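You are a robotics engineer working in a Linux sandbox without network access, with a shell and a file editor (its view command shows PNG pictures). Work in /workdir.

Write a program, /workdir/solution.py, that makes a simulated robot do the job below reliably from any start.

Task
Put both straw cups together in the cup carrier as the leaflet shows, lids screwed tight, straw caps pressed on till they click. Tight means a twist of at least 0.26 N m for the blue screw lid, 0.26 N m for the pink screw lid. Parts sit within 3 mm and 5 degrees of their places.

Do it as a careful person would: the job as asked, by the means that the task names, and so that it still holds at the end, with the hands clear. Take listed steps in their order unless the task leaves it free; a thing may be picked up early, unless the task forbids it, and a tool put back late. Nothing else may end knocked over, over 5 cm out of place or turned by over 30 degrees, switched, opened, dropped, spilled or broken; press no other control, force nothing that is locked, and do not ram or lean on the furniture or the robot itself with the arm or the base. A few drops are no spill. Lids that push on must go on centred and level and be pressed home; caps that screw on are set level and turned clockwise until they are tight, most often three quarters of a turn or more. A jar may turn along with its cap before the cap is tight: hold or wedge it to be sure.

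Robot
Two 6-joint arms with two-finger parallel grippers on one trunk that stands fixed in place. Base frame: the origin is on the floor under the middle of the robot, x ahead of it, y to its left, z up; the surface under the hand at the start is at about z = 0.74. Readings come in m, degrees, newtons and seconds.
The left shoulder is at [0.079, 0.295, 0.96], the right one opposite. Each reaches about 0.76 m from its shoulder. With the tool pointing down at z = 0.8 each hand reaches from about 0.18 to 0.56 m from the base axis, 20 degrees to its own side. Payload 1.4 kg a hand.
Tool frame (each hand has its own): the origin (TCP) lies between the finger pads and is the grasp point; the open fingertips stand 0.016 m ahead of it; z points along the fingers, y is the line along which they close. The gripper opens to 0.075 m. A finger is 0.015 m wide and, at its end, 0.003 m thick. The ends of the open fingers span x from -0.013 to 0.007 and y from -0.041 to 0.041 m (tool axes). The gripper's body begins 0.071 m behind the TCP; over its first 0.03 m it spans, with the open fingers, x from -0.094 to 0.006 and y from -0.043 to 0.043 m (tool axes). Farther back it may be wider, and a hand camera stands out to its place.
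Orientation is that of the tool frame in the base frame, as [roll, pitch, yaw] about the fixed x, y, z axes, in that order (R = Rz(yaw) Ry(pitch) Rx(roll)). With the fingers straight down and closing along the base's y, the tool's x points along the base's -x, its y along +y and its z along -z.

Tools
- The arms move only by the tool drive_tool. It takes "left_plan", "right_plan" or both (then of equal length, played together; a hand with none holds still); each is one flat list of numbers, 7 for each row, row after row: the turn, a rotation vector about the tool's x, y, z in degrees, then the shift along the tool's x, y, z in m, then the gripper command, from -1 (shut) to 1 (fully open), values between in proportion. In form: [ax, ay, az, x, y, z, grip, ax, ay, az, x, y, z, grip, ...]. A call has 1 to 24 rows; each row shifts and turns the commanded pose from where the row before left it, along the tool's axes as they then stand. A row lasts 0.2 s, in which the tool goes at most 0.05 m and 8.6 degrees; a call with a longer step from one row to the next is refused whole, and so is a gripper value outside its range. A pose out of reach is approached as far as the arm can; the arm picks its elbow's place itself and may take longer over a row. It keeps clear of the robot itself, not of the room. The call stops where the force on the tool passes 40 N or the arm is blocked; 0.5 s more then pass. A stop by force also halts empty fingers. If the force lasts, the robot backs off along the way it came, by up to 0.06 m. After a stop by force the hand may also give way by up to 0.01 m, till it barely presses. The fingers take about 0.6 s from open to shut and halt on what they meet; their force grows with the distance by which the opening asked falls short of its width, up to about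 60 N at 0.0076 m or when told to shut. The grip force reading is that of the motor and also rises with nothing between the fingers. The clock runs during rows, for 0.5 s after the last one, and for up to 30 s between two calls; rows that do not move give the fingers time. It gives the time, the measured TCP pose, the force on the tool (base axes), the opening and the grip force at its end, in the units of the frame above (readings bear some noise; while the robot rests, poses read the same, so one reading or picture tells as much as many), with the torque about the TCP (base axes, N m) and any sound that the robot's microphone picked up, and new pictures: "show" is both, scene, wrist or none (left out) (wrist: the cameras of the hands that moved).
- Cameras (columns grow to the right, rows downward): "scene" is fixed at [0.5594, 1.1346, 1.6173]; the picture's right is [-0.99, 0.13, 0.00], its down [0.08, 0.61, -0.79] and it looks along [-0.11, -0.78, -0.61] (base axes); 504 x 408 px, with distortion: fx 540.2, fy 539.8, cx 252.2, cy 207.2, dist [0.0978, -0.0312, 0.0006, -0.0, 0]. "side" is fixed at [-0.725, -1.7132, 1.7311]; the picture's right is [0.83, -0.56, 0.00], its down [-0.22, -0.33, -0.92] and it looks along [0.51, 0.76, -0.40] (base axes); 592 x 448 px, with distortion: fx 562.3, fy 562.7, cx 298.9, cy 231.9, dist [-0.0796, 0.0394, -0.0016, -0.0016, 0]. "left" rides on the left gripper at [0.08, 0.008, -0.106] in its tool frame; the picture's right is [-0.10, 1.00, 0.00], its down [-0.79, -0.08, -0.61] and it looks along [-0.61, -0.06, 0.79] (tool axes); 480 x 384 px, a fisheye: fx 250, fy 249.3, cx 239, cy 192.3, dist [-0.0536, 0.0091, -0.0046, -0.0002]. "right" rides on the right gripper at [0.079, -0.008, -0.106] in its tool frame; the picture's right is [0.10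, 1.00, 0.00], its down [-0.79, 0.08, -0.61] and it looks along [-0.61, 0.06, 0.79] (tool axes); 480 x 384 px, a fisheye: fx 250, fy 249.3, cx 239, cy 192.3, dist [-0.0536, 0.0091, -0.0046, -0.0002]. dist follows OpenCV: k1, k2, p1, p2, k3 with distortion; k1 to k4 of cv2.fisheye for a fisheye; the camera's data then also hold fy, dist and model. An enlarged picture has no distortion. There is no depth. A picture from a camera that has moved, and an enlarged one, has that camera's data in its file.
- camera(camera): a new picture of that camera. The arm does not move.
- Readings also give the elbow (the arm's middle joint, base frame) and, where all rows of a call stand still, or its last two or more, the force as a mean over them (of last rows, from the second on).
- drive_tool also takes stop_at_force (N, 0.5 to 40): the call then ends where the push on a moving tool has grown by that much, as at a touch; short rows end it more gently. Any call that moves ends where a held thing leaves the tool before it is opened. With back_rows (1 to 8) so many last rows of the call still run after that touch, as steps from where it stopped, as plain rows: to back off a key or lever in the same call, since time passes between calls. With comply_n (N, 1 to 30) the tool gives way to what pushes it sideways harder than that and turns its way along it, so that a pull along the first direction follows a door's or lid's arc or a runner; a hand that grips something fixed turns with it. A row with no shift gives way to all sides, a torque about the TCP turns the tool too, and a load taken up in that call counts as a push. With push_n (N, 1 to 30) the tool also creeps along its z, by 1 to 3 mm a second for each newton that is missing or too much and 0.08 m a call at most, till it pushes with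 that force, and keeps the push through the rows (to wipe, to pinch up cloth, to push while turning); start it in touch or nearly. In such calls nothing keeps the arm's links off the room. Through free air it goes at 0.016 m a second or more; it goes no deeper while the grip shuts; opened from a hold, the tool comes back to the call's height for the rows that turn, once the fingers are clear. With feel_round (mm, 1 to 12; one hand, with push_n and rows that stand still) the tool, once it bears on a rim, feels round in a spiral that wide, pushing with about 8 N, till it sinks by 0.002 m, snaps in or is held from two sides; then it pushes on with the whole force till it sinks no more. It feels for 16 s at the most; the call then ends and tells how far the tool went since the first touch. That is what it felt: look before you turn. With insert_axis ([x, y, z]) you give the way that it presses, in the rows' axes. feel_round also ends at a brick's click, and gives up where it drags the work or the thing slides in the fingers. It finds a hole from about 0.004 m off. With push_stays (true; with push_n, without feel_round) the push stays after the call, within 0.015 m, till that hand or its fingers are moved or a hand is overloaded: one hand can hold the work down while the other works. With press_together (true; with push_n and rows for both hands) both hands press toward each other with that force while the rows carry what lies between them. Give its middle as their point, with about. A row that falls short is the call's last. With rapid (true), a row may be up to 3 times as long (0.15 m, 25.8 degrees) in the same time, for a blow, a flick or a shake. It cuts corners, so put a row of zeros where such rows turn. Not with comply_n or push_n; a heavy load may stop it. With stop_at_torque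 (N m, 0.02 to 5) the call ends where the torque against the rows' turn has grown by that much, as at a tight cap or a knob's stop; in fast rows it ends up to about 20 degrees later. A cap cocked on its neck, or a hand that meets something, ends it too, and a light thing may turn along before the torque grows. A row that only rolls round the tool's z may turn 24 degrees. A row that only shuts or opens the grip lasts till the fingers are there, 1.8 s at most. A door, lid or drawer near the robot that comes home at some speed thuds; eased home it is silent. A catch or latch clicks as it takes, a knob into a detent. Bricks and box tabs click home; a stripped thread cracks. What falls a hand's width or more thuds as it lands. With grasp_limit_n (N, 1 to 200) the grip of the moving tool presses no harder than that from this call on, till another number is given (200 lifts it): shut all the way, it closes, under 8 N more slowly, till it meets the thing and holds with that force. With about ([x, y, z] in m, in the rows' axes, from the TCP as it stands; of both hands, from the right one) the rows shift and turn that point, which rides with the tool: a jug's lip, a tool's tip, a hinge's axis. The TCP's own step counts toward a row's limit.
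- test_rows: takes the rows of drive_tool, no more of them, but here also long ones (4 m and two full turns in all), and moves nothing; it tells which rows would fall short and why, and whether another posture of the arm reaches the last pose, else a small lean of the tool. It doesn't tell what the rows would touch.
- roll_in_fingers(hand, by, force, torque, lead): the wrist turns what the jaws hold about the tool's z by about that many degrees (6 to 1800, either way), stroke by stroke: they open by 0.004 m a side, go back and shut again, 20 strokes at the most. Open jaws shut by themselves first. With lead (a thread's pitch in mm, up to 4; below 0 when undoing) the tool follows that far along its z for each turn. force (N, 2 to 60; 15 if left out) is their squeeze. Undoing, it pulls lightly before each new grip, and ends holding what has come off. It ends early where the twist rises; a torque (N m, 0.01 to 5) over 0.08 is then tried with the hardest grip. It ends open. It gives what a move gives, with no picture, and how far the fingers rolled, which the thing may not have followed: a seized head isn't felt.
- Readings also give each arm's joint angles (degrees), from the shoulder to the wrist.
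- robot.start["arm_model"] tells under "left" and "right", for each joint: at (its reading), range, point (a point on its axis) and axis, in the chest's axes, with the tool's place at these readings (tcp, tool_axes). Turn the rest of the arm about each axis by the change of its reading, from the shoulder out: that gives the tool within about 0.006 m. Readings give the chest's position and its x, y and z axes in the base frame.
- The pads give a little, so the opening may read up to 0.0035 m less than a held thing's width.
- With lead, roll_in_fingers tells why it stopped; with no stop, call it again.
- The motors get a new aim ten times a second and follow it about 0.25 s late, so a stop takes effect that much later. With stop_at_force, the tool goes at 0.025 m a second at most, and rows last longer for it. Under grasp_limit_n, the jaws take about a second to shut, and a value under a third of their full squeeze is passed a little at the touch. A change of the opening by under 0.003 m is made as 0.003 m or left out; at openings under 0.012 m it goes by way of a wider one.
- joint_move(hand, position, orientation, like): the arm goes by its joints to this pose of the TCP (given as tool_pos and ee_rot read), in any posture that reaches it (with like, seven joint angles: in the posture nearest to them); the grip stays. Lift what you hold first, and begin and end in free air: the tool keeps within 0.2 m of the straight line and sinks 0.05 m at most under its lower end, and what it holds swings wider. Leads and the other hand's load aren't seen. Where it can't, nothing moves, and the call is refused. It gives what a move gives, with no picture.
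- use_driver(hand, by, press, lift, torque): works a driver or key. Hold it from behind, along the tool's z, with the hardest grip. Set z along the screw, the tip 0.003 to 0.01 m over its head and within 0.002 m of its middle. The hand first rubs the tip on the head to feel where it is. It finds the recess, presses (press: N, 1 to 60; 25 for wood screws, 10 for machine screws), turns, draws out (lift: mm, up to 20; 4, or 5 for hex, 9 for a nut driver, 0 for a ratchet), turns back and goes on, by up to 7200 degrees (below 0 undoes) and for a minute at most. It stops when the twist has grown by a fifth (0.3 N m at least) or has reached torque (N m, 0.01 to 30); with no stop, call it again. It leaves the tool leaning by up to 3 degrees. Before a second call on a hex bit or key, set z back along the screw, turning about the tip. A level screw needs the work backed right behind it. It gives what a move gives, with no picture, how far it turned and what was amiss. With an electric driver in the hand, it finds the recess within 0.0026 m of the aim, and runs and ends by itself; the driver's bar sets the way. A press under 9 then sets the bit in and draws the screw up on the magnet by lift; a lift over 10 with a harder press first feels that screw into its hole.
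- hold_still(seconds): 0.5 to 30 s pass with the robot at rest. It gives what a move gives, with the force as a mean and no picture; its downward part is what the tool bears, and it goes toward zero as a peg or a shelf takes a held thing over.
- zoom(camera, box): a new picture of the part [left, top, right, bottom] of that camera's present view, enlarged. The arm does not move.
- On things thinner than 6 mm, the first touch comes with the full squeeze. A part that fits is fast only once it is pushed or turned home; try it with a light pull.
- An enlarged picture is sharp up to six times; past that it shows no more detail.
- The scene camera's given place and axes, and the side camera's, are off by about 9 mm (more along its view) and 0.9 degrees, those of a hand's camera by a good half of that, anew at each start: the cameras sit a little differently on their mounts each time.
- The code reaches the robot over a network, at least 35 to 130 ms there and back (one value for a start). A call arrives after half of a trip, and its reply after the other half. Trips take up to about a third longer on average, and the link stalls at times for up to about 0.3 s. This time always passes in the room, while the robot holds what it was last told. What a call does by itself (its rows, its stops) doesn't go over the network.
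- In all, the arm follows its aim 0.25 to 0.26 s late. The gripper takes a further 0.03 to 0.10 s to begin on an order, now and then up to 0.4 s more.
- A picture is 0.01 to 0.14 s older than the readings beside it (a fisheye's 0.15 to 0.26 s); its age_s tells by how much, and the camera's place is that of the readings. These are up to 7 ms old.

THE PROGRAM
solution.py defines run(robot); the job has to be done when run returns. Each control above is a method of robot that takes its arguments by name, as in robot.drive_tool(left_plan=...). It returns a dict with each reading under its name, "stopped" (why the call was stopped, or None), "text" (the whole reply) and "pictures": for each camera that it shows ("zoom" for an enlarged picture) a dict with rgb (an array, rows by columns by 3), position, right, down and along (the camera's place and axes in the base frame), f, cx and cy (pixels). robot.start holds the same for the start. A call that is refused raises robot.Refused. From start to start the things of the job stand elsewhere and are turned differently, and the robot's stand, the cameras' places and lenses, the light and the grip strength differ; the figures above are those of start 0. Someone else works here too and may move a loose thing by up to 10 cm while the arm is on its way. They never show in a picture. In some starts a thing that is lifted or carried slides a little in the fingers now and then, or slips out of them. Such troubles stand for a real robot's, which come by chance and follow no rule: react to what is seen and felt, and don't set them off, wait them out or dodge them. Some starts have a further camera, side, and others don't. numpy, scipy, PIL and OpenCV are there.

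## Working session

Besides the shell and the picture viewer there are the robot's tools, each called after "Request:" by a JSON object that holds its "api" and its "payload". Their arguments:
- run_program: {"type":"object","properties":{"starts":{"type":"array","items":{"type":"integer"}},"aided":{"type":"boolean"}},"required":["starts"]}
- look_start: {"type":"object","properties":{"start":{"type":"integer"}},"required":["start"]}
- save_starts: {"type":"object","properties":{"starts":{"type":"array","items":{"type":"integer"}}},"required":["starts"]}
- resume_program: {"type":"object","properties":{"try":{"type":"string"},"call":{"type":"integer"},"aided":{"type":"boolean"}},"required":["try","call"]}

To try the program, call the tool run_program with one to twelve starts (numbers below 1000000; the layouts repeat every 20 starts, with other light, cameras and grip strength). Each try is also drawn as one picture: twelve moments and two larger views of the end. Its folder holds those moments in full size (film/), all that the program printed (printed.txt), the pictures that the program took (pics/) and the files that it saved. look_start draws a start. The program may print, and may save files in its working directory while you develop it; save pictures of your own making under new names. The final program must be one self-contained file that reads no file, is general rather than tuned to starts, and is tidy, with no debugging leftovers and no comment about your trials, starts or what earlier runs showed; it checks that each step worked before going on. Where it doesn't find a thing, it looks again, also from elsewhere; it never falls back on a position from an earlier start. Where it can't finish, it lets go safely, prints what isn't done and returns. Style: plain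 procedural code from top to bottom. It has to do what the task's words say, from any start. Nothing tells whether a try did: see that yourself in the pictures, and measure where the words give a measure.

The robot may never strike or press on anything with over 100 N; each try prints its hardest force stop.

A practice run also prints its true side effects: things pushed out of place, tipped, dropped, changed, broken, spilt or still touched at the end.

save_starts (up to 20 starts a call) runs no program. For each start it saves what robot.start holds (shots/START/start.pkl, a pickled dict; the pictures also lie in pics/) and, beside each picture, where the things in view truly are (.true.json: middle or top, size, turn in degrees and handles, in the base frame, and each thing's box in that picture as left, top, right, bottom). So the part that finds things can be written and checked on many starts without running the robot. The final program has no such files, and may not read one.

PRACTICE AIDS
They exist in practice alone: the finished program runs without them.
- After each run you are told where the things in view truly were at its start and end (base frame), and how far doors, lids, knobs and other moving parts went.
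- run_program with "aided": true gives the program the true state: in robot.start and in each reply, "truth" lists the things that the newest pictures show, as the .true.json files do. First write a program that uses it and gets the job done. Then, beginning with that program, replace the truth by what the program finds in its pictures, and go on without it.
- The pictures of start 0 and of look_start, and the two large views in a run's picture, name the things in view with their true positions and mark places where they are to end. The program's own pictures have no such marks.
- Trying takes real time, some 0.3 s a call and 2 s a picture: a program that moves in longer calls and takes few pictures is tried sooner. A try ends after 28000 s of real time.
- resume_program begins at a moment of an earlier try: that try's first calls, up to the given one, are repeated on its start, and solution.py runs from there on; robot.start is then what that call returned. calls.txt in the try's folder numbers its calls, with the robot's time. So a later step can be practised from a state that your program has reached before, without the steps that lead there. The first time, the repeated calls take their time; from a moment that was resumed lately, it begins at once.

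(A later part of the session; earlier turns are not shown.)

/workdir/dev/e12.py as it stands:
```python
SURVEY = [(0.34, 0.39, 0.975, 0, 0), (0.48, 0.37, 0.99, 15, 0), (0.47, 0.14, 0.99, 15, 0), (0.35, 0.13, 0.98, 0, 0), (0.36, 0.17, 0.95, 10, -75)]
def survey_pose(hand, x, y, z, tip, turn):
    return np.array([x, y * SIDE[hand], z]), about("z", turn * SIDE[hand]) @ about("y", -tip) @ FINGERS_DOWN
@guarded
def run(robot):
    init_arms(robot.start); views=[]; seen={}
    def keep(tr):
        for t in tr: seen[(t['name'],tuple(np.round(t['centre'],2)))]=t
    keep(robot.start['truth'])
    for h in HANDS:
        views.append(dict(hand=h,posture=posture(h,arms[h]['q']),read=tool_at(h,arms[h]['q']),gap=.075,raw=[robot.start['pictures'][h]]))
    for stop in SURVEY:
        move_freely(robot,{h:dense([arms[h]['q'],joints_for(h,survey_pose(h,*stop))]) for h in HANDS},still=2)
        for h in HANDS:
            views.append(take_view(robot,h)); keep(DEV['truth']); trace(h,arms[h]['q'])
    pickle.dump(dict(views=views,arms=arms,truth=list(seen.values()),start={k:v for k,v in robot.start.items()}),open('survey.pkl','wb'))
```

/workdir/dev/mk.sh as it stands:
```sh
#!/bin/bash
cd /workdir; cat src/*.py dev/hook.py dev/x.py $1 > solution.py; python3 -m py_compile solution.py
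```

Request:
{"api": "run_program", "payload": {"starts": [22,23,24,25,26,27,28,29,30,31], "aided": true}}

```text
start 22: the program ran to its end; ended at 13 s after 15 calls; force stops 0; side effects: none; picture: runs/016_start22/film.png
truly, at the start (base frame, m): cup carrier middle [0.424, -0.114, 0.748], turned -2.0 degrees; blue bumper middle [0.259, -0.053, 0.756], turned 142.0 degrees; blue cup middle [0.567, -0.008, 0.787], turned -79.0 degrees; fruit basket middle [0.404, 0.004, 0.779], turned -142.0 degrees; blue straw middle [0.612, -0.106, 0.81], turned 3.0 degrees; pink bumper middle [0.454, -0.239, 0.756], turned -73.0 degrees; pink cup middle [0.433, -0.333, 0.787], turned 56.0 degrees; fruit basket middle [0.666, -0.36, 0.779], turned -141.0 degrees; pink straw middle [0.615, -0.166, 0.81], turned 3.0 degrees; blue screw lid middle [0.412, 0.166, 0.755], turned -122.0 degrees; blue straw cap middle [0.601, 0.249, 0.749], turned -159.0 degrees; pink screw lid middle [0.575, -0.327, 0.755], turned -104.0 degrees; pink straw cap middle [0.524, -0.215, 0.749], turned -100.0 degrees; straw stand middle [0.614, -0.136, 0.76], turned -87.0 degrees
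truly, at the end (base frame, m): cup carrier middle [0.424, -0.114, 0.748], turned -2.0 degrees; blue bumper middle [0.259, -0.053, 0.756], turned 142.0 degrees; blue cup middle [0.567, -0.008, 0.787], turned -79.0 degrees; fruit basket middle [0.404, 0.004, 0.779], turned -142.0 degrees; blue straw middle [0.612, -0.106, 0.81], turned 3.0 degrees; pink bumper middle [0.454, -0.239, 0.756], turned -73.0 degrees; pink cup middle [0.433, -0.333, 0.787], turned 56.0 degrees; fruit basket middle [0.666, -0.36, 0.779], turned -141.0 degrees; pink straw middle [0.615, -0.166, 0.81], turned 3.0 degrees; blue screw lid middle [0.412, 0.166, 0.755], turned -122.0 degrees; blue straw cap middle [0.601, 0.249, 0.749], turned -159.0 degrees; pink screw lid middle [0.575, -0.327, 0.755], turned -104.0 degrees; pink straw cap middle [0.524, -0.215, 0.749], turned -100.0 degrees; straw stand middle [0.614, -0.136, 0.76], turned -87.0 degrees; leaflet middle [0.78, -0.089, 0.873], turned -93.0 degrees
[2 3s] left [ 15.65  13.96  89.96  76.01   1.02 -15.75]
[3 3s] right [-15.7   14.18  90.13  76.09  -0.42  15.6 ]
[5 5s] left [ 9.23 32.14 60.52 71.8  -2.94 -8.7 ]
[6 5s] right [-9.18 32.16 59.9  72.74  2.55  8.95]
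[8 8s] left [-21.45  36.33  52.78  77.5    4.77  20.84]
[9 8s] right [ 21.22  36.54  52.74  76.93  -4.86 -20.2 ]
[11 10s] left [-26.69  22.56  77.99  79.98   0.18  26.89]
[12 10s] right [ 27.26  22.45  77.52  79.94  -0.27 -27.66]
[14 13s] left [-25.41  12.54  95.92  64.18  -7.67 -49.15]
[15 13s] right [25.13 12.34 96.72 64.06  7.42 49.19]
[15 13s] real 64

start 23: the program ran to its end; ended at 13 s after 15 calls; force stops 0; side effects: none; picture: runs/016_start23/film.png
truly, at the start (base frame, m): cup carrier middle [0.537, 0.113, 0.748], turned 81.0 degrees; blue bumper middle [0.281, -0.122, 0.756], turned 36.0 degrees; blue cup middle [0.7, 0.179, 0.787], turned -87.0 degrees; fruit basket middle [0.423, 0.032, 0.779], turned 52.0 degrees; blue straw middle [0.56, -0.051, 0.81], turned 3.0 degrees; pink bumper middle [0.422, -0.105, 0.756], turned -164.0 degrees; pink cup middle [0.374, -0.506, 0.787], turned 40.0 degrees; fruit basket middle [0.587, -0.459, 0.779], turned 176.0 degrees; pink straw middle [0.562, -0.111, 0.81], turned 3.0 degrees; blue screw lid middle [0.323, -0.001, 0.755], turned -92.0 degrees; blue straw cap middle [0.574, 0.355, 0.749], turned -110.0 degrees; pink screw lid middle [0.359, -0.232, 0.755], turned 168.0 degrees; pink straw cap middle [0.547, -0.28, 0.749], turned 133.0 degrees; straw stand middle [0.561, -0.081, 0.76], turned -87.0 degrees; leaflet middle [0.761, -0.138, 0.873], turned -91.0 degrees
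truly, at the end (base frame, m): cup carrier middle [0.537, 0.113, 0.748], turned 81.0 degrees; blue bumper middle [0.281, -0.122, 0.756], turned 36.0 degrees; blue cup middle [0.7, 0.179, 0.787], turned -87.0 degrees; fruit basket middle [0.423, 0.032, 0.779], turned 52.0 degrees; blue straw middle [0.56, -0.051, 0.81], turned 3.0 degrees; pink bumper middle [0.422, -0.105, 0.756], turned -164.0 degrees; pink cup middle [0.374, -0.506, 0.787], turned 40.0 degrees; fruit basket middle [0.587, -0.459, 0.779], turned 176.0 degrees; pink straw middle [0.562, -0.111, 0.81], turned 3.0 degrees; blue screw lid middle [0.323, -0.001, 0.755], turned -92.0 degrees; blue straw cap middle [0.574, 0.355, 0.749], turned -110.0 degrees; pink screw lid middle [0.359, -0.232, 0.755], turned 168.0 degrees; pink straw cap middle [0.547, -0.28, 0.749], turned 133.0 degrees; straw stand middle [0.561, -0.081, 0.76], turned -87.0 degrees; leaflet middle [0.761, -0.138, 0.873], turned -91.0 degrees
[2 2s] left [ 15.64  14.33  89.99  75.98  -0.33 -15.74]
[3 2s] right [-15.55  13.81  89.69  76.42  -0.29  15.35]
[5 4s] left [ 9.41 32.21 59.65 73.44 -2.46 -9.29]
[6 4s] right [-9.37 32.02 61.02 72.2   2.69  9.35]
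[8 7s] left [-21.53  36.36  53.67  76.16   5.65  21.07]
[9 7s] right [ 21.59  36.85  52.64  76.93  -5.42 -20.57]
[11 9s] left [-27.01  22.53  77.28  79.93  -0.09  26.81]
[12 9s] right [ 26.77  22.45  77.28  79.82  -0.   -27.17]
[14 13s] left [-25.05  12.37  96.44  64.17  -7.7  -49.05]
[15 13s] right [25.37 12.07 96.91 63.96  7.4  48.93]
[15 13s] real 53

start 24: the program ran to its end; ended at 13 s after 15 calls; force stops 0; side effects: none; picture: runs/016_start24/film.png
truly, at the start (base frame, m): cup carrier middle [0.31, -0.115, 0.748], turned -76.0 degrees; blue bumper middle [0.557, 0.044, 0.756], turned -40.0 degrees; blue cup middle [0.495, 0.16, 0.787], turned 47.0 degrees; fruit basket middle [0.357, 0.058, 0.779], turned 23.0 degrees; blue straw middle [0.461, -0.091, 0.81], turned -24.0 degrees; pink bumper middle [0.489, -0.531, 0.756], turned -108.0 degrees; pink cup middle [0.496, -0.353, 0.787], turned -47.0 degrees; fruit basket middle [0.565, -0.202, 0.779], turned -106.0 degrees; pink straw middle [0.437, -0.146, 0.81], turned -24.0 degrees; blue screw lid middle [0.481, 0.332, 0.755], turned -152.0 degrees; blue straw cap middle [0.333, 0.125, 0.749], turned 173.0 degrees; pink screw lid middle [0.341, -0.284, 0.755], turned 74.0 degrees; pink straw cap middle [0.457, -0.275, 0.749], turned -161.0 degrees; straw stand middle [0.449, -0.119, 0.76], turned -114.0 degrees
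truly, at the end (base frame, m): cup carrier middle [0.31, -0.115, 0.748], turned -76.0 degrees; blue bumper middle [0.557, 0.044, 0.756], turned -40.0 degrees; blue cup middle [0.495, 0.16, 0.787], turned 47.0 degrees; fruit basket middle [0.357, 0.058, 0.779], turned 23.0 degrees; blue straw middle [0.461, -0.091, 0.81], turned -24.0 degrees; pink bumper middle [0.489, -0.531, 0.756], turned -108.0 degrees; pink cup middle [0.496, -0.353, 0.787], turned -47.0 degrees; fruit basket middle [0.565, -0.202, 0.779], turned -106.0 degrees; pink straw middle [0.437, -0.146, 0.81], turned -24.0 degrees; blue screw lid middle [0.481, 0.332, 0.755], turned -152.0 degrees; blue straw cap middle [0.333, 0.125, 0.749], turned 173.0 degrees; pink screw lid middle [0.341, -0.284, 0.755], turned 74.0 degrees; pink straw cap middle [0.457, -0.275, 0.749], turned -161.0 degrees; straw stand middle [0.449, -0.119, 0.76], turned -114.0 degrees; leaflet middle [0.759, -0.142, 0.873], turned -96.0 degrees
[2 3s] left [ 15.41  13.46  90.52  75.84   0.26 -15.41]
[3 3s] right [-15.49  14.36  89.99  76.02  -0.2   15.39]
[5 5s] left [ 9.55 32.6  59.92 72.78 -2.45 -9.24]
[6 5s] right [-9.59 32.01 60.15 73.06  2.57  9.27]
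[8 8s] left [-21.4   36.81  52.08  77.36   5.53  20.76]
[9 8s] right [ 21.58  36.72  52.91  76.55  -5.37 -20.83]
[11 10s] left [-26.91  22.38  77.67  79.99  -0.36  26.91]
[12 10s] right [ 27.11  22.34  77.59  79.72  -0.4  -26.91]
[14 13s] left [-25.25  12.79  96.06  64.37  -7.65 -49.38]
[15 13s] right [25.14 12.36 96.28 64.72  7.9  49.21]
[15 13s] real 65

start 25: the program ran to its end; ended at 14 s after 15 calls; force stops 0; side effects: none; picture: runs/016_start25/film.png
truly, at the start (base frame, m): cup carrier middle [0.452, -0.14, 0.748], turned -90.0 degrees; blue bumper middle [0.394, 0.027, 0.756], turned 171.0 degrees; blue cup middle [0.245, -0.013, 0.787], turned -27.0 degrees; fruit basket middle [0.591, 0.222, 0.779], turned -90.0 degrees; blue straw middle [0.555, -0.178, 0.81], turned 13.0 degrees; pink bumper middle [0.392, -0.474, 0.756], turned 13.0 degrees; pink cup middle [0.494, -0.336, 0.787], turned -178.0 degrees; fruit basket middle [0.351, -0.365, 0.779], turned -154.0 degrees; pink straw middle [0.569, -0.237, 0.81], turned 13.0 degrees; blue screw lid middle [0.434, 0.191, 0.755], turned 141.0 degrees; blue straw cap middle [0.594, -0.058, 0.749], turned 21.0 degrees; pink screw lid middle [0.32, -0.282, 0.755], turned -159.0 degrees; pink straw cap middle [0.717, -0.339, 0.749], turned 11.0 degrees; straw stand middle [0.562, -0.208, 0.76], turned -77.0 degrees
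truly, at the end (base frame, m): cup carrier middle [0.452, -0.14, 0.748], turned -90.0 degrees; blue bumper middle [0.394, 0.027, 0.756], turned 171.0 degrees; blue cup middle [0.245, -0.013, 0.787], turned -27.0 degrees; fruit basket middle [0.591, 0.222, 0.779], turned -90.0 degrees; blue straw middle [0.555, -0.178, 0.81], turned 13.0 degrees; pink bumper middle [0.392, -0.474, 0.756], turned 13.0 degrees; pink cup middle [0.494, -0.336, 0.787], turned -178.0 degrees; fruit basket middle [0.351, -0.365, 0.779], turned -154.0 degrees; pink straw middle [0.569, -0.237, 0.81], turned 13.0 degrees; blue screw lid middle [0.434, 0.191, 0.755], turned 141.0 degrees; blue straw cap middle [0.594, -0.058, 0.749], turned 21.0 degrees; pink screw lid middle [0.32, -0.282, 0.755], turned -159.0 degrees; pink straw cap middle [0.717, -0.339, 0.749], turned 11.0 degrees; straw stand middle [0.562, -0.208, 0.76], turned -77.0 degrees; leaflet middle [0.749, -0.025, 0.873], turned -95.0 degrees
[2 3s] left [ 15.65  14.07  90.11  75.93   0.34 -15.55]
[3 3s] right [-15.63  13.86  90.48  75.72  -0.54  15.33]
[5 5s] left [ 9.28 31.64 60.81 72.85 -2.5  -9.07]
[6 5s] right [-9.   31.82 60.6  72.46  2.32  8.88]
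[8 8s] left [-21.27  36.75  52.85  76.55   5.25  20.33]
[9 8s] right [ 21.29  37.    52.52  76.99  -5.38 -20.58]
[11 10s] left [-27.11  22.73  76.87  80.04   0.18  27.21]
[12 10s] right [ 26.67  22.21  77.16  80.45   0.36 -26.37]
[14 14s] left [-25.2   12.31  96.75  64.19  -7.53 -49.04]
[15 14s] right [25.26 12.35 96.55 64.02  7.38 48.74]
[15 14s] real 62

start 26: the program ran to its end; ended at 13 s after 15 calls; force stops 0; side effects: none; picture: runs/016_start26/film.png
truly, at the start (base frame, m): cup carrier middle [0.32, -0.143, 0.748], turned -121.0 degrees; blue bumper middle [0.503, 0.133, 0.756], turned 116.0 degrees; blue cup middle [0.614, -0.022, 0.787], turned -85.0 degrees; fruit basket middle [0.304, 0.034, 0.779], turned -144.0 degrees; blue straw middle [0.532, -0.097, 0.81], turned 0.0 degrees; pink bumper middle [0.428, -0.318, 0.756], turned 32.0 degrees; pink cup middle [0.568, -0.269, 0.787], turned 7.0 degrees; fruit basket middle [0.467, -0.232, 0.779], turned -71.0 degrees; pink straw middle [0.532, -0.157, 0.81], turned 0.0 degrees; blue screw lid middle [0.41, 0.145, 0.755], turned 66.0 degrees; blue straw cap middle [0.59, 0.068, 0.749], turned -8.0 degrees; pink screw lid middle [0.613, -0.427, 0.755], turned 53.0 degrees; pink straw cap middle [0.487, -0.493, 0.749], turned -83.0 degrees; straw stand middle [0.532, -0.127, 0.76], turned -90.0 degrees
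truly, at the end (base frame, m): cup carrier middle [0.32, -0.143, 0.748], turned -121.0 degrees; blue bumper middle [0.503, 0.133, 0.756], turned 116.0 degrees; blue cup middle [0.614, -0.022, 0.787], turned -85.0 degrees; fruit basket middle [0.304, 0.034, 0.779], turned -144.0 degrees; blue straw middle [0.532, -0.097, 0.81], turned 0.0 degrees; pink bumper middle [0.428, -0.318, 0.756], turned 32.0 degrees; pink cup middle [0.568, -0.269, 0.787], turned 7.0 degrees; fruit basket middle [0.467, -0.232, 0.779], turned -71.0 degrees; pink straw middle [0.532, -0.157, 0.81], turned 0.0 degrees; blue screw lid middle [0.41, 0.145, 0.755], turned 66.0 degrees; blue straw cap middle [0.59, 0.068, 0.749], turned -8.0 degrees; pink screw lid middle [0.613, -0.427, 0.755], turned 53.0 degrees; pink straw cap middle [0.487, -0.493, 0.749], turned -83.0 degrees; straw stand middle [0.532, -0.127, 0.76], turned -90.0 degrees; leaflet middle [0.785, -0.12, 0.873], turned -90.0 degrees
[2 2s] left [ 15.5   14.33  89.95  76.16  -0.09 -15.5 ]
[3 2s] right [-15.72  14.63  89.32  76.5   -0.23  15.62]
[5 4s] left [ 9.49 31.76 60.59 72.25 -2.51 -9.05]
[6 4s] right [-9.2  31.3  61.2  72.33  2.66  8.97]
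[8 7s] left [-21.52  36.29  53.48  76.8    4.94  20.61]
[9 7s] right [ 21.19  36.34  53.64  76.14  -5.74 -20.55]
[11 9s] left [-26.95  22.94  76.9   80.21   0.31  27.05]
[12 9s] right [ 26.96  22.71  76.94  79.99   0.04 -27.06]
[14 13s] left [-25.08  12.32  96.44  64.04  -7.81 -49.19]
[15 13s] right [25.33 12.42 96.35 64.49  7.81 49.01]
[15 13s] real 52

start 27: the program ran to its end; ended at 13 s after 15 calls; force stops 0; side effects: none; picture: runs/016_start27/film.png
truly, at the start (base frame, m): cup carrier middle [0.363, -0.062, 0.748], turned -90.0 degrees; blue bumper middle [0.24, 0.156, 0.756], turned -152.0 degrees; blue cup middle [0.499, 0.195, 0.787], turned -58.0 degrees; fruit basket middle [0.368, 0.323, 0.779], turned 127.0 degrees; blue straw middle [0.531, 0.051, 0.81], turned -6.0 degrees; pink bumper middle [0.482, -0.265, 0.756], turned -5.0 degrees; pink cup middle [0.571, -0.359, 0.787], turned -136.0 degrees; fruit basket middle [0.42, -0.513, 0.779], turned -145.0 degrees; pink straw middle [0.525, -0.009, 0.81], turned -6.0 degrees; blue screw lid middle [0.351, 0.135, 0.755], turned -119.0 degrees; blue straw cap middle [0.61, 0.072, 0.749], turned 18.0 degrees; pink screw lid middle [0.322, -0.321, 0.755], turned -101.0 degrees; pink straw cap middle [0.618, -0.176, 0.749], turned 169.0 degrees; straw stand middle [0.528, 0.021, 0.76], turned -96.0 degrees
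truly, at the end (base frame, m): cup carrier middle [0.363, -0.062, 0.748], turned -90.0 degrees; blue bumper middle [0.24, 0.156, 0.756], turned -152.0 degrees; blue cup middle [0.499, 0.195, 0.787], turned -58.0 degrees; fruit basket middle [0.368, 0.323, 0.779], turned 127.0 degrees; blue straw middle [0.531, 0.051, 0.81], turned -6.0 degrees; pink bumper middle [0.482, -0.265, 0.756], turned -5.0 degrees; pink cup middle [0.571, -0.359, 0.787], turned -136.0 degrees; fruit basket middle [0.42, -0.513, 0.779], turned -145.0 degrees; pink straw middle [0.525, -0.009, 0.81], turned -6.0 degrees; blue screw lid middle [0.351, 0.135, 0.755], turned -119.0 degrees; blue straw cap middle [0.61, 0.072, 0.749], turned 18.0 degrees; pink screw lid middle [0.322, -0.321, 0.755], turned -101.0 degrees; pink straw cap middle [0.618, -0.176, 0.749], turned 169.0 degrees; straw stand middle [0.528, 0.021, 0.76], turned -96.0 degrees; leaflet middle [0.78, -0.063, 0.873], turned -86.0 degrees
[2 2s] left [ 15.45  14.27  90.14  76.03  -0.09 -15.45]
[3 2s] right [-15.81  13.93  90.91  75.39  -0.27  15.81]
[5 5s] left [ 9.4  31.87 59.91 73.   -2.44 -9.26]
[6 5s] right [-9.22 32.3  59.78 72.9   2.36  8.71]
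[8 7s] left [-21.31  36.57  53.56  76.35   5.    20.69]
[9 7s] right [ 21.36  35.78  53.96  76.7   -5.48 -20.45]
[11 10s] left [-27.21  22.41  77.21  80.03   0.41  27.31]
[12 10s] right [ 26.84  23.32  76.43  79.98   0.31 -27.04]
[14 13s] left [-25.05  12.17  96.88  63.84  -8.02 -49.23]
[15 13s] right [25.46 11.84 96.55 64.49  7.62 49.42]
[15 13s] real 64

start 28: the program ran to its end; ended at 13 s after 15 calls; force stops 0; side effects: none; picture: runs/016_start28/film.png
truly, at the start (base frame, m): cup carrier middle [0.352, 0.001, 0.748], turned 11.0 degrees; blue bumper middle [0.326, 0.211, 0.756], turned 115.0 degrees; blue cup middle [0.509, 0.173, 0.787], turned 122.0 degrees; fruit basket middle [0.51, 0.31, 0.779], turned 39.0 degrees; blue straw middle [0.571, 0.066, 0.81], turned 2.0 degrees; pink bumper middle [0.458, -0.164, 0.756], turned 170.0 degrees; pink cup middle [0.601, -0.11, 0.787], turned -156.0 degrees; fruit basket middle [0.594, -0.224, 0.779], turned 2.0 degrees; pink straw middle [0.572, 0.006, 0.81], turned 2.0 degrees; blue screw lid middle [0.395, 0.425, 0.755], turned 12.0 degrees; blue straw cap middle [0.462, 0.432, 0.749], turned 107.0 degrees; pink screw lid middle [0.321, -0.153, 0.755], turned 57.0 degrees; pink straw cap middle [0.591, -0.333, 0.749], turned -80.0 degrees; straw stand middle [0.572, 0.036, 0.76], turned -88.0 degrees
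truly, at the end (base frame, m): cup carrier middle [0.352, 0.001, 0.748], turned 11.0 degrees; blue bumper middle [0.326, 0.211, 0.756], turned 115.0 degrees; blue cup middle [0.509, 0.173, 0.787], turned 122.0 degrees; fruit basket middle [0.51, 0.31, 0.779], turned 39.0 degrees; blue straw middle [0.571, 0.066, 0.81], turned 2.0 degrees; pink bumper middle [0.458, -0.164, 0.756], turned 170.0 degrees; pink cup middle [0.601, -0.11, 0.787], turned -156.0 degrees; fruit basket middle [0.594, -0.224, 0.779], turned 2.0 degrees; pink straw middle [0.572, 0.006, 0.81], turned 2.0 degrees; blue screw lid middle [0.395, 0.425, 0.755], turned 12.0 degrees; blue straw cap middle [0.462, 0.432, 0.749], turned 107.0 degrees; pink screw lid middle [0.321, -0.153, 0.755], turned 57.0 degrees; pink straw cap middle [0.591, -0.333, 0.749], turned -80.0 degrees; straw stand middle [0.572, 0.036, 0.76], turned -88.0 degrees
[2 3s] left [ 15.58  14.28  90.05  76.07   0.42 -15.38]
[3 3s] right [-15.07  14.18  90.79  75.71   0.23  15.07]
[5 5s] left [ 9.27 32.31 59.62 72.84 -2.33 -9.23]
[6 5s] right [-9.71 31.9  60.35 72.33  2.4   9.36]
[8 7s] left [-21.4   36.81  52.22  77.25   5.04  20.57]
[9 7s] right [ 21.75  36.74  52.06  77.4   -5.41 -21.  ]
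[11 9s] left [-26.92  22.03  78.22  79.67  -0.18  27.02]
[12 9s] right [ 26.45  22.75  76.84  80.45  -0.09 -26.55]
[14 13s] left [-25.36  12.39  96.64  64.03  -7.24 -48.86]
[15 13s] right [25.13 12.05 96.62 64.36  7.75 49.47]
[15 13s] real 69

start 29: the program ran to its end; ended at 14 s after 15 calls; force stops 0; side effects: none; picture: runs/016_start29/film.png
truly, at the start (base frame, m): cup carrier middle [0.4, -0.097, 0.748], turned 24.0 degrees; blue bumper middle [0.251, 0.07, 0.756], turned 156.0 degrees; blue cup middle [0.471, 0.126, 0.787], turned 91.0 degrees; fruit basket middle [0.58, 0.057, 0.779], turned -122.0 degrees; blue straw middle [0.614, -0.034, 0.81], turned -6.0 degrees; pink bumper middle [0.432, -0.276, 0.756], turned -108.0 degrees; pink cup middle [0.586, -0.182, 0.787], turned -1.0 degrees; fruit basket middle [0.479, -0.493, 0.779], turned -170.0 degrees; pink straw middle [0.609, -0.093, 0.81], turned -6.0 degrees; blue screw lid middle [0.36, 0.247, 0.755], turned 81.0 degrees; blue straw cap middle [0.394, 0.019, 0.749], turned 49.0 degrees; pink screw lid middle [0.655, -0.368, 0.755], turned 156.0 degrees; pink straw cap middle [0.508, -0.305, 0.749], turned 99.0 degrees; straw stand middle [0.612, -0.064, 0.76], turned -96.0 degrees
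truly, at the end (base frame, m): cup carrier middle [0.4, -0.097, 0.748], turned 24.0 degrees; blue bumper middle [0.251, 0.07, 0.756], turned 156.0 degrees; blue cup middle [0.471, 0.126, 0.787], turned 91.0 degrees; fruit basket middle [0.58, 0.057, 0.779], turned -122.0 degrees; blue straw middle [0.614, -0.034, 0.81], turned -6.0 degrees; pink bumper middle [0.432, -0.276, 0.756], turned -108.0 degrees; pink cup middle [0.586, -0.182, 0.787], turned -1.0 degrees; fruit basket middle [0.479, -0.493, 0.779], turned -170.0 degrees; pink straw middle [0.609, -0.093, 0.81], turned -6.0 degrees; blue screw lid middle [0.36, 0.247, 0.755], turned 81.0 degrees; blue straw cap middle [0.394, 0.019, 0.749], turned 49.0 degrees; pink screw lid middle [0.655, -0.368, 0.755], turned 156.0 degrees; pink straw cap middle [0.508, -0.305, 0.749], turned 99.0 degrees; straw stand middle [0.612, -0.064, 0.76], turned -96.0 degrees; leaflet middle [0.778, -0.059, 0.873], turned -88.0 degrees
[2 3s] left [ 15.63  13.63  89.95  76.06   0.52 -15.64]
[3 3s] right [-15.61  13.81  89.95  75.99  -0.14  15.51]
[5 5s] left [ 9.34 32.73 59.76 73.17 -2.79 -8.86]
[6 5s] right [-9.38 32.43 59.96 73.11  2.45  8.99]
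[8 8s] left [-21.58  35.96  54.46  75.82   5.21  20.74]
[9 8s] right [ 21.62  36.09  53.82  76.37  -5.32 -20.78]
[11 10s] left [-26.85  22.99  76.17  80.61   0.23  26.95]
[12 10s] right [ 26.85  22.39  77.69  79.66  -0.14 -26.85]
[14 14s] left [-25.17  12.1   96.85  64.07  -7.6  -49.43]
[15 14s] right [25.27 12.34 96.42 64.16  7.52 49.22]
[15 14s] real 65

start 30: the program ran to its end; ended at 13 s after 15 calls; force stops 0; side effects: none; picture: runs/016_start30/film.png
truly, at the start (base frame, m): cup carrier middle [0.453, 0.11, 0.748], turned -96.0 degrees; blue bumper middle [0.311, 0.004, 0.756], turned 3.0 degrees; blue cup middle [0.663, 0.48, 0.787], turned -110.0 degrees; fruit basket middle [0.577, 0.316, 0.779], turned -176.0 degrees; blue straw middle [0.588, 0.036, 0.81], turned -14.0 degrees; pink bumper middle [0.326, 0.17, 0.756], turned 1.0 degrees; pink cup middle [0.429, -0.066, 0.787], turned 108.0 degrees; fruit basket middle [0.525, -0.166, 0.779], turned -138.0 degrees; pink straw middle [0.574, -0.022, 0.81], turned -14.0 degrees; blue screw lid middle [0.482, 0.313, 0.755], turned 103.0 degrees; blue straw cap middle [0.375, 0.294, 0.749], turned 128.0 degrees; pink screw lid middle [0.677, -0.147, 0.755], turned -131.0 degrees; pink straw cap middle [0.408, -0.154, 0.749], turned -51.0 degrees; straw stand middle [0.581, 0.007, 0.76], turned -104.0 degrees
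truly, at the end (base frame, m): cup carrier middle [0.453, 0.11, 0.748], turned -96.0 degrees; blue bumper middle [0.311, 0.004, 0.756], turned 3.0 degrees; blue cup middle [0.663, 0.48, 0.787], turned -110.0 degrees; fruit basket middle [0.577, 0.316, 0.779], turned -176.0 degrees; blue straw middle [0.588, 0.036, 0.81], turned -14.0 degrees; pink bumper middle [0.326, 0.17, 0.756], turned 1.0 degrees; pink cup middle [0.429, -0.066, 0.787], turned 108.0 degrees; fruit basket middle [0.525, -0.166, 0.779], turned -138.0 degrees; pink straw middle [0.574, -0.022, 0.81], turned -14.0 degrees; blue screw lid middle [0.482, 0.313, 0.755], turned 103.0 degrees; blue straw cap middle [0.375, 0.294, 0.749], turned 128.0 degrees; pink screw lid middle [0.677, -0.147, 0.755], turned -131.0 degrees; pink straw cap middle [0.408, -0.154, 0.749], turned -51.0 degrees; straw stand middle [0.581, 0.007, 0.76], turned -104.0 degrees; leaflet middle [0.78, 0.13, 0.873], turned -92.0 degrees
[2 2s] left [ 15.6   13.85  89.72  76.33   0.39 -15.5 ]
[3 2s] right [-15.29  14.47  90.09  75.9   -0.23  15.29]
[5 4s] left [ 9.45 31.79 61.43 71.92 -2.7  -9.33]
[6 4s] right [-9.46 31.49 60.76 72.58  2.7   9.13]
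[8 7s] left [-21.4   36.98  52.25  77.05   5.31  20.76]
[9 7s] right [ 21.18  36.9   52.31  76.98  -5.1  -20.64]
[11 9s] left [-26.76  22.24  77.51  80.11  -0.04  26.66]
[12 9s] right [ 26.76  22.31  77.42  80.27  -0.22 -26.86]
[14 13s] left [-25.56  12.64  96.08  64.3   -7.33 -48.46]
[15 13s] right [25.51 12.3  96.79 63.94  7.75 48.9 ]
[15 13s] real 61

start 31: the program ran to its end; ended at 12 s after 15 calls; force stops 0; side effects: none; picture: runs/016_start31/film.png
truly, at the start (base frame, m): cup carrier middle [0.453, 0.005, 0.748], turned -4.0 degrees; blue bumper middle [0.714, 0.285, 0.756], turned -110.0 degrees; blue cup middle [0.659, 0.086, 0.787], turned -158.0 degrees; fruit basket middle [0.445, 0.117, 0.779], turned 87.0 degrees; blue straw middle [0.672, -0.027, 0.81], turned -14.0 degrees; pink bumper middle [0.679, -0.263, 0.756], turned 103.0 degrees; pink cup middle [0.495, -0.137, 0.787], turned -60.0 degrees; fruit basket middle [0.562, -0.272, 0.779], turned 103.0 degrees; pink straw middle [0.657, -0.085, 0.81], turned -14.0 degrees; blue screw lid middle [0.579, 0.205, 0.755], turned 157.0 degrees; blue straw cap middle [0.592, 0.089, 0.749], turned 154.0 degrees; pink screw lid middle [0.385, -0.33, 0.755], turned -68.0 degrees; pink straw cap middle [0.459, -0.268, 0.749], turned 12.0 degrees
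truly, at the end (base frame, m): cup carrier middle [0.453, 0.005, 0.748], turned -4.0 degrees; blue bumper middle [0.714, 0.285, 0.756], turned -110.0 degrees; blue cup middle [0.659, 0.086, 0.787], turned -158.0 degrees; fruit basket middle [0.445, 0.117, 0.779], turned 87.0 degrees; blue straw middle [0.672, -0.027, 0.81], turned -14.0 degrees; pink bumper middle [0.679, -0.263, 0.756], turned 103.0 degrees; pink cup middle [0.495, -0.137, 0.787], turned -60.0 degrees; fruit basket middle [0.562, -0.272, 0.779], turned 103.0 degrees; pink straw middle [0.657, -0.085, 0.81], turned -14.0 degrees; blue screw lid middle [0.579, 0.205, 0.755], turned 157.0 degrees; blue straw cap middle [0.592, 0.089, 0.749], turned 154.0 degrees; pink screw lid middle [0.385, -0.33, 0.755], turned -68.0 degrees; pink straw cap middle [0.459, -0.268, 0.749], turned 12.0 degrees; straw stand middle [0.664, -0.056, 0.76], turned -104.0 degrees
[2 2s] left [ 15.46  14.15  90.51  75.56  -0.04 -15.56]
[3 2s] right [-15.47  14.4   90.27  75.79   0.18  15.37]
[5 4s] left [ 9.77 32.03 60.19 72.92 -2.76 -9.53]
[6 4s] right [-9.37 32.19 59.13 73.25  2.36  9.22]
[8 6s] left [-21.26  37.02  52.22  77.08   5.42  20.82]
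[9 6s] right [ 21.3   36.04  53.91  76.36  -4.82 -20.57]
[11 8s] left [-26.91  22.6   76.73  80.17  -0.09  27.01]
[12 8s] right [ 27.04  23.09  76.61  80.04  -0.36 -27.24]
[14 12s] left [-25.49  12.22  96.78  64.28  -7.7  -49.25]
[15 12s] right [25.2  12.2  96.64 64.4   7.39 49.03]
[15 12s] real 60
```

```bash
cd /workdir && sed -i 's/; trace(h,arms\[h\]\[.q.\])//' dev/e12.py && dev/mk.sh dev/e12.py
```

```text
(no output)
```

Request:
{"api": "run_program", "payload": {"starts": [32,33,34,35,36,37,38,39], "aided": true}}

```text
start 32: the program ran to its end; ended at 13 s after 15 calls; force stops 0; side effects: none; picture: runs/017_start32/film.png
truly, at the start (base frame, m): cup carrier middle [0.345, -0.158, 0.748], turned -85.0 degrees; blue bumper middle [0.28, 0.054, 0.756], turned 9.0 degrees; blue cup middle [0.603, 0.061, 0.787], turned -41.0 degrees; fruit basket middle [0.492, 0.267, 0.779], turned 10.0 degrees; blue straw middle [0.488, -0.1, 0.81], turned 20.0 degrees; pink bumper middle [0.537, -0.251, 0.756], turned -8.0 degrees; pink cup middle [0.473, -0.352, 0.787], turned 23.0 degrees; fruit basket middle [0.623, -0.46, 0.779], turned -6.0 degrees; pink straw middle [0.508, -0.157, 0.81], turned 20.0 degrees; blue screw lid middle [0.402, 0.07, 0.755], turned -45.0 degrees; blue straw cap middle [0.49, -0.023, 0.749], turned -78.0 degrees; pink screw lid middle [0.383, -0.351, 0.755], turned 175.0 degrees; pink straw cap middle [0.643, -0.27, 0.749], turned -89.0 degrees; straw stand middle [0.498, -0.129, 0.76], turned -70.0 degrees
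truly, at the end (base frame, m): cup carrier middle [0.345, -0.158, 0.748], turned -85.0 degrees; blue bumper middle [0.28, 0.054, 0.756], turned 9.0 degrees; blue cup middle [0.603, 0.061, 0.787], turned -41.0 degrees; fruit basket middle [0.492, 0.267, 0.779], turned 10.0 degrees; blue straw middle [0.488, -0.1, 0.81], turned 20.0 degrees; pink bumper middle [0.537, -0.251, 0.756], turned -8.0 degrees; pink cup middle [0.473, -0.352, 0.787], turned 23.0 degrees; fruit basket middle [0.623, -0.46, 0.779], turned -6.0 degrees; pink straw middle [0.508, -0.157, 0.81], turned 20.0 degrees; blue screw lid middle [0.402, 0.07, 0.755], turned -45.0 degrees; blue straw cap middle [0.49, -0.023, 0.749], turned -78.0 degrees; pink screw lid middle [0.383, -0.351, 0.755], turned 175.0 degrees; pink straw cap middle [0.643, -0.27, 0.749], turned -89.0 degrees; straw stand middle [0.498, -0.129, 0.76], turned -70.0 degrees; leaflet middle [0.778, -0.11, 0.873], turned -86.0 degrees
[15 13s] real 48

start 33: the program ran to its end; ended at 12 s after 15 calls; force stops 0; side effects: none; picture: runs/017_start33/film.png
truly, at the start (base frame, m): cup carrier middle [0.448, -0.098, 0.748], turned -41.0 degrees; blue bumper middle [0.582, 0.268, 0.756], turned -3.0 degrees; blue cup middle [0.686, 0.111, 0.787], turned 25.0 degrees; fruit basket middle [0.316, 0.049, 0.779], turned -77.0 degrees; blue straw middle [0.652, 0.017, 0.81], turned -25.0 degrees; pink bumper middle [0.421, -0.267, 0.756], turned 88.0 degrees; pink cup middle [0.513, -0.35, 0.787], turned -69.0 degrees; fruit basket middle [0.611, -0.309, 0.779], turned -38.0 degrees; pink straw middle [0.627, -0.037, 0.81], turned -25.0 degrees; blue screw lid middle [0.395, 0.225, 0.755], turned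 -172.0 degrees; blue straw cap middle [0.533, 0.039, 0.749], turned -148.0 degrees; pink screw lid middle [0.538, -0.536, 0.755], turned -172.0 degrees; pink straw cap middle [0.548, -0.421, 0.749], turned 47.0 degrees; straw stand middle [0.64, -0.01, 0.76], turned -115.0 degrees
truly, at the end (base frame, m): cup carrier middle [0.448, -0.098, 0.748], turned -41.0 degrees; blue bumper middle [0.582, 0.268, 0.756], turned -3.0 degrees; blue cup middle [0.686, 0.111, 0.787], turned 25.0 degrees; fruit basket middle [0.316, 0.049, 0.779], turned -77.0 degrees; blue straw middle [0.652, 0.017, 0.81], turned -25.0 degrees; pink bumper middle [0.421, -0.267, 0.756], turned 88.0 degrees; pink cup middle [0.513, -0.35, 0.787], turned -69.0 degrees; fruit basket middle [0.611, -0.309, 0.779], turned -38.0 degrees; pink straw middle [0.627, -0.037, 0.81], turned -25.0 degrees; blue screw lid middle [0.395, 0.225, 0.755], turned -172.0 degrees; blue straw cap middle [0.533, 0.039, 0.749], turned -148.0 degrees; pink screw lid middle [0.538, -0.536, 0.755], turned -172.0 degrees; pink straw cap middle [0.548, -0.421, 0.749], turned 47.0 degrees; straw stand middle [0.64, -0.01, 0.76], turned -115.0 degrees
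[15 12s] real 48

start 34: the program ran to its end; ended at 12 s after 15 calls; force stops 0; side effects: none; picture: runs/017_start34/film.png
truly, at the start (base frame, m): cup carrier middle [0.451, -0.108, 0.748], turned -84.0 degrees; blue bumper middle [0.363, 0.063, 0.756], turned 48.0 degrees; blue cup middle [0.483, 0.255, 0.787], turned -166.0 degrees; fruit basket middle [0.53, 0.096, 0.779], turned -73.0 degrees; blue straw middle [0.585, -0.114, 0.81], turned -5.0 degrees; pink bumper middle [0.442, -0.326, 0.756], turned -7.0 degrees; pink cup middle [0.608, -0.469, 0.787], turned 125.0 degrees; fruit basket middle [0.433, -0.449, 0.779], turned 18.0 degrees; pink straw middle [0.58, -0.174, 0.81], turned -5.0 degrees; blue screw lid middle [0.287, -0.117, 0.755], turned -73.0 degrees; blue straw cap middle [0.621, -0.04, 0.749], turned -157.0 degrees; pink screw lid middle [0.549, -0.293, 0.755], turned 32.0 degrees; pink straw cap middle [0.462, -0.551, 0.749], turned -175.0 degrees; straw stand middle [0.582, -0.144, 0.76], turned -95.0 degrees
truly, at the end (base frame, m): cup carrier middle [0.451, -0.108, 0.748], turned -84.0 degrees; blue bumper middle [0.363, 0.063, 0.756], turned 48.0 degrees; blue cup middle [0.483, 0.255, 0.787], turned -166.0 degrees; fruit basket middle [0.53, 0.096, 0.779], turned -73.0 degrees; blue straw middle [0.585, -0.114, 0.81], turned -5.0 degrees; pink bumper middle [0.442, -0.326, 0.756], turned -7.0 degrees; pink cup middle [0.608, -0.469, 0.787], turned 125.0 degrees; fruit basket middle [0.433, -0.449, 0.779], turned 18.0 degrees; pink straw middle [0.58, -0.174, 0.81], turned -5.0 degrees; blue screw lid middle [0.287, -0.117, 0.755], turned -73.0 degrees; blue straw cap middle [0.621, -0.04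, 0.749], turned -157.0 degrees; pink screw lid middle [0.549, -0.293, 0.755], turned 32.0 degrees; pink straw cap middle [0.462, -0.551, 0.749], turned -175.0 degrees; straw stand middle [0.582, -0.144, 0.76], turned -95.0 degrees; leaflet middle [0.77, -0.099, 0.873], turned -91.0 degrees
[15 12s] real 48

start 35: the program ran to its end; ended at 14 s after 15 calls; force stops 0; side effects: none; picture: runs/017_start35/film.png
truly, at the start (base frame, m): cup carrier middle [0.401, 0.116, 0.748], turned 118.0 degrees; blue bumper middle [0.442, 0.39, 0.756], turned 2.0 degrees; blue cup middle [0.391, 0.28, 0.787], turned 92.0 degrees; fruit basket middle [0.671, 0.123, 0.779], turned 171.0 degrees; blue straw middle [0.578, 0.034, 0.81], turned -29.0 degrees; pink bumper middle [0.38, -0.115, 0.756], turned 108.0 degrees; pink cup middle [0.506, -0.191, 0.787], turned -113.0 degrees; fruit basket middle [0.683, 0.035, 0.779], turned 153.0 degrees; pink straw middle [0.55, -0.019, 0.81], turned -29.0 degrees; blue screw lid middle [0.537, 0.282, 0.755], turned -66.0 degrees; blue straw cap middle [0.595, 0.505, 0.749], turned -130.0 degrees; pink screw lid middle [0.66, -0.129, 0.755], turned 69.0 degrees; pink straw cap middle [0.509, -0.279, 0.749], turned 122.0 degrees; straw stand middle [0.564, 0.008, 0.76], turned -119.0 degrees
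truly, at the end (base frame, m): cup carrier middle [0.401, 0.116, 0.748], turned 118.0 degrees; blue bumper middle [0.442, 0.39, 0.756], turned 2.0 degrees; blue cup middle [0.391, 0.28, 0.787], turned 92.0 degrees; fruit basket middle [0.671, 0.123, 0.779], turned 171.0 degrees; blue straw middle [0.578, 0.034, 0.81], turned -29.0 degrees; pink bumper middle [0.38, -0.115, 0.756], turned 108.0 degrees; pink cup middle [0.506, -0.191, 0.787], turned -113.0 degrees; fruit basket middle [0.683, 0.035, 0.779], turned 153.0 degrees; pink straw middle [0.55, -0.019, 0.81], turned -29.0 degrees; blue screw lid middle [0.537, 0.282, 0.755], turned -66.0 degrees; blue straw cap middle [0.595, 0.505, 0.749], turned -130.0 degrees; pink screw lid middle [0.66, -0.129, 0.755], turned 69.0 degrees; pink straw cap middle [0.509, -0.279, 0.749], turned 122.0 degrees; straw stand middle [0.564, 0.008, 0.76], turned -119.0 degrees
[15 14s] real 70

start 36: the program ran to its end; ended at 13 s after 15 calls; force stops 0; side effects: none; picture: runs/017_start36/film.png
truly, at the start (base frame, m): cup carrier middle [0.452, -0.04, 0.748], turned -90.0 degrees; blue bumper middle [0.393, 0.33, 0.756], turned -70.0 degrees; blue cup middle [0.556, 0.048, 0.787], turned -96.0 degrees; fruit basket middle [0.515, 0.202, 0.779], turned 159.0 degrees; blue straw middle [0.571, -0.068, 0.81], turned 7.0 degrees; pink bumper middle [0.398, -0.279, 0.756], turned -83.0 degrees; pink cup middle [0.575, -0.298, 0.787], turned -153.0 degrees; fruit basket middle [0.536, -0.412, 0.779], turned -100.0 degrees; pink straw middle [0.578, -0.128, 0.81], turned 7.0 degrees; blue screw lid middle [0.295, 0.052, 0.755], turned 130.0 degrees; blue straw cap middle [0.306, -0.056, 0.749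], turned -157.0 degrees; pink screw lid middle [0.303, -0.127, 0.755], turned 172.0 degrees; pink straw cap middle [0.501, -0.187, 0.749], turned 23.0 degrees; straw stand middle [0.574, -0.098, 0.76], turned -83.0 degrees
truly, at the end (base frame, m): cup carrier middle [0.452, -0.04, 0.748], turned -90.0 degrees; blue bumper middle [0.393, 0.33, 0.756], turned -70.0 degrees; blue cup middle [0.556, 0.048, 0.787], turned -96.0 degrees; fruit basket middle [0.515, 0.202, 0.779], turned 159.0 degrees; blue straw middle [0.571, -0.068, 0.81], turned 7.0 degrees; pink bumper middle [0.398, -0.279, 0.756], turned -83.0 degrees; pink cup middle [0.575, -0.298, 0.787], turned -153.0 degrees; fruit basket middle [0.536, -0.412, 0.779], turned -100.0 degrees; pink straw middle [0.578, -0.128, 0.81], turned 7.0 degrees; blue screw lid middle [0.295, 0.052, 0.755], turned 130.0 degrees; blue straw cap middle [0.306, -0.056, 0.749], turned -157.0 degrees; pink screw lid middle [0.303, -0.127, 0.755], turned 172.0 degrees; pink straw cap middle [0.501, -0.187, 0.749], turned 23.0 degrees; straw stand middle [0.574, -0.098, 0.76], turned -83.0 degrees; leaflet middle [0.774, -0.066, 0.873], turned -91.0 degrees
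[15 13s] real 72

start 37: the program ran to its end; ended at 14 s after 15 calls; force stops 0; side effects: none; picture: runs/017_start37/film.png
truly, at the start (base frame, m): cup carrier middle [0.391, -0.022, 0.748], turned -38.0 degrees; blue bumper middle [0.606, 0.084, 0.756], turned 77.0 degrees; blue cup middle [0.367, 0.38, 0.787], turned -1.0 degrees; fruit basket middle [0.453, 0.263, 0.779], turned 139.0 degrees; blue straw middle [0.58, -0.066, 0.81], turned 14.0 degrees; pink bumper middle [0.453, -0.466, 0.756], turned 65.0 degrees; pink cup middle [0.409, -0.319, 0.787], turned -85.0 degrees; fruit basket middle [0.486, -0.312, 0.779], turned -37.0 degrees; pink straw middle [0.595, -0.124, 0.81], turned 14.0 degrees; blue screw lid middle [0.372, 0.144, 0.755], turned -65.0 degrees; blue straw cap middle [0.534, 0.248, 0.749], turned -159.0 degrees; pink screw lid middle [0.685, -0.341, 0.755], turned 82.0 degrees; pink straw cap middle [0.432, -0.191, 0.749], turned -48.0 degrees; straw stand middle [0.587, -0.095, 0.76], turned -76.0 degrees
truly, at the end (base frame, m): cup carrier middle [0.391, -0.022, 0.748], turned -38.0 degrees; blue bumper middle [0.606, 0.084, 0.756], turned 77.0 degrees; blue cup middle [0.367, 0.38, 0.787], turned -1.0 degrees; fruit basket middle [0.453, 0.263, 0.779], turned 139.0 degrees; blue straw middle [0.58, -0.066, 0.81], turned 14.0 degrees; pink bumper middle [0.453, -0.466, 0.756], turned 65.0 degrees; pink cup middle [0.409, -0.319, 0.787], turned -85.0 degrees; fruit basket middle [0.486, -0.312, 0.779], turned -37.0 degrees; pink straw middle [0.595, -0.124, 0.81], turned 14.0 degrees; blue screw lid middle [0.372, 0.144, 0.755], turned -65.0 degrees; blue straw cap middle [0.534, 0.248, 0.749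], turned -159.0 degrees; pink screw lid middle [0.685, -0.341, 0.755], turned 82.0 degrees; pink straw cap middle [0.432, -0.191, 0.749], turned -48.0 degrees; straw stand middle [0.587, -0.095, 0.76], turned -76.0 degrees
[15 13s] real 49

start 38: the program ran to its end; ended at 14 s after 15 calls; force stops 0; side effects: none; picture: runs/017_start38/film.png
truly, at the start (base frame, m): cup carrier middle [0.446, -0.008, 0.748], turned -94.0 degrees; blue bumper middle [0.404, 0.277, 0.756], turned 14.0 degrees; blue cup middle [0.441, -0.167, 0.787], turned 106.0 degrees; fruit basket middle [0.581, 0.248, 0.779], turned -59.0 degrees; blue straw middle [0.59, -0.103, 0.81], turned -14.0 degrees; pink bumper middle [0.316, 0.045, 0.756], turned 179.0 degrees; pink cup middle [0.342, -0.235, 0.787], turned 98.0 degrees; fruit basket middle [0.503, -0.441, 0.779], turned -145.0 degrees; pink straw middle [0.576, -0.161, 0.81], turned -14.0 degrees; blue screw lid middle [0.586, 0.07, 0.755], turned -71.0 degrees; blue straw cap middle [0.506, 0.194, 0.749], turned 30.0 degrees; pink screw lid middle [0.502, -0.295, 0.755], turned 164.0 degrees; pink straw cap middle [0.35, -0.379, 0.749], turned -50.0 degrees; straw stand middle [0.583, -0.132, 0.76], turned -104.0 degrees
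truly, at the end (base frame, m): cup carrier middle [0.446, -0.008, 0.748], turned -94.0 degrees; blue bumper middle [0.404, 0.277, 0.756], turned 14.0 degrees; blue cup middle [0.441, -0.167, 0.787], turned 106.0 degrees; fruit basket middle [0.581, 0.248, 0.779], turned -59.0 degrees; blue straw middle [0.59, -0.103, 0.81], turned -14.0 degrees; pink bumper middle [0.316, 0.045, 0.756], turned 179.0 degrees; pink cup middle [0.342, -0.235, 0.787], turned 98.0 degrees; fruit basket middle [0.503, -0.441, 0.779], turned -145.0 degrees; pink straw middle [0.576, -0.161, 0.81], turned -14.0 degrees; blue screw lid middle [0.586, 0.07, 0.755], turned -71.0 degrees; blue straw cap middle [0.506, 0.194, 0.749], turned 30.0 degrees; pink screw lid middle [0.502, -0.295, 0.755], turned 164.0 degrees; pink straw cap middle [0.35, -0.379, 0.749], turned -50.0 degrees; straw stand middle [0.583, -0.132, 0.76], turned -104.0 degrees; leaflet middle [0.777, -0.069, 0.873], turned -86.0 degrees
[15 14s] real 68

start 39: the program ran to its end; ended at 14 s after 15 calls; force stops 0; side effects: none; picture: runs/017_start39/film.png
truly, at the start (base frame, m): cup carrier middle [0.452, -0.04, 0.748], turned -90.0 degrees; blue bumper middle [0.254, 0.108, 0.756], turned -75.0 degrees; blue cup middle [0.523, 0.29, 0.787], turned -64.0 degrees; fruit basket middle [0.576, 0.053, 0.779], turned 80.0 degrees; blue straw middle [0.557, -0.021, 0.81], turned -3.0 degrees; pink bumper middle [0.356, -0.292, 0.756], turned -155.0 degrees; pink cup middle [0.452, -0.282, 0.787], turned -65.0 degrees; fruit basket middle [0.63, -0.447, 0.779], turned -138.0 degrees; pink straw middle [0.554, -0.081, 0.81], turned -3.0 degrees; blue screw lid middle [0.444, 0.116, 0.755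], turned -43.0 degrees; blue straw cap middle [0.5, 0.186, 0.749], turned 86.0 degrees; pink screw lid middle [0.308, -0.007, 0.755], turned -118.0 degrees; pink straw cap middle [0.501, -0.213, 0.749], turned -9.0 degrees; straw stand middle [0.555, -0.051, 0.76], turned -93.0 degrees; leaflet middle [0.732, 0.057, 0.873], turned -86.0 degrees
truly, at the end (base frame, m): cup carrier middle [0.452, -0.04, 0.748], turned -90.0 degrees; blue bumper middle [0.254, 0.108, 0.756], turned -75.0 degrees; blue cup middle [0.523, 0.29, 0.787], turned -64.0 degrees; fruit basket middle [0.576, 0.053, 0.779], turned 80.0 degrees; blue straw middle [0.557, -0.021, 0.81], turned -3.0 degrees; pink bumper middle [0.356, -0.292, 0.756], turned -155.0 degrees; pink cup middle [0.452, -0.282, 0.787], turned -65.0 degrees; fruit basket middle [0.63, -0.447, 0.779], turned -138.0 degrees; pink straw middle [0.554, -0.081, 0.81], turned -3.0 degrees; blue screw lid middle [0.444, 0.116, 0.755], turned -43.0 degrees; blue straw cap middle [0.5, 0.186, 0.749], turned 86.0 degrees; pink screw lid middle [0.308, -0.007, 0.755], turned -118.0 degrees; pink straw cap middle [0.501, -0.213, 0.749], turned -9.0 degrees; straw stand middle [0.555, -0.051, 0.76], turned -93.0 degrees; leaflet middle [0.732, 0.057, 0.873], turned -86.0 degrees
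[15 14s] real 67
```

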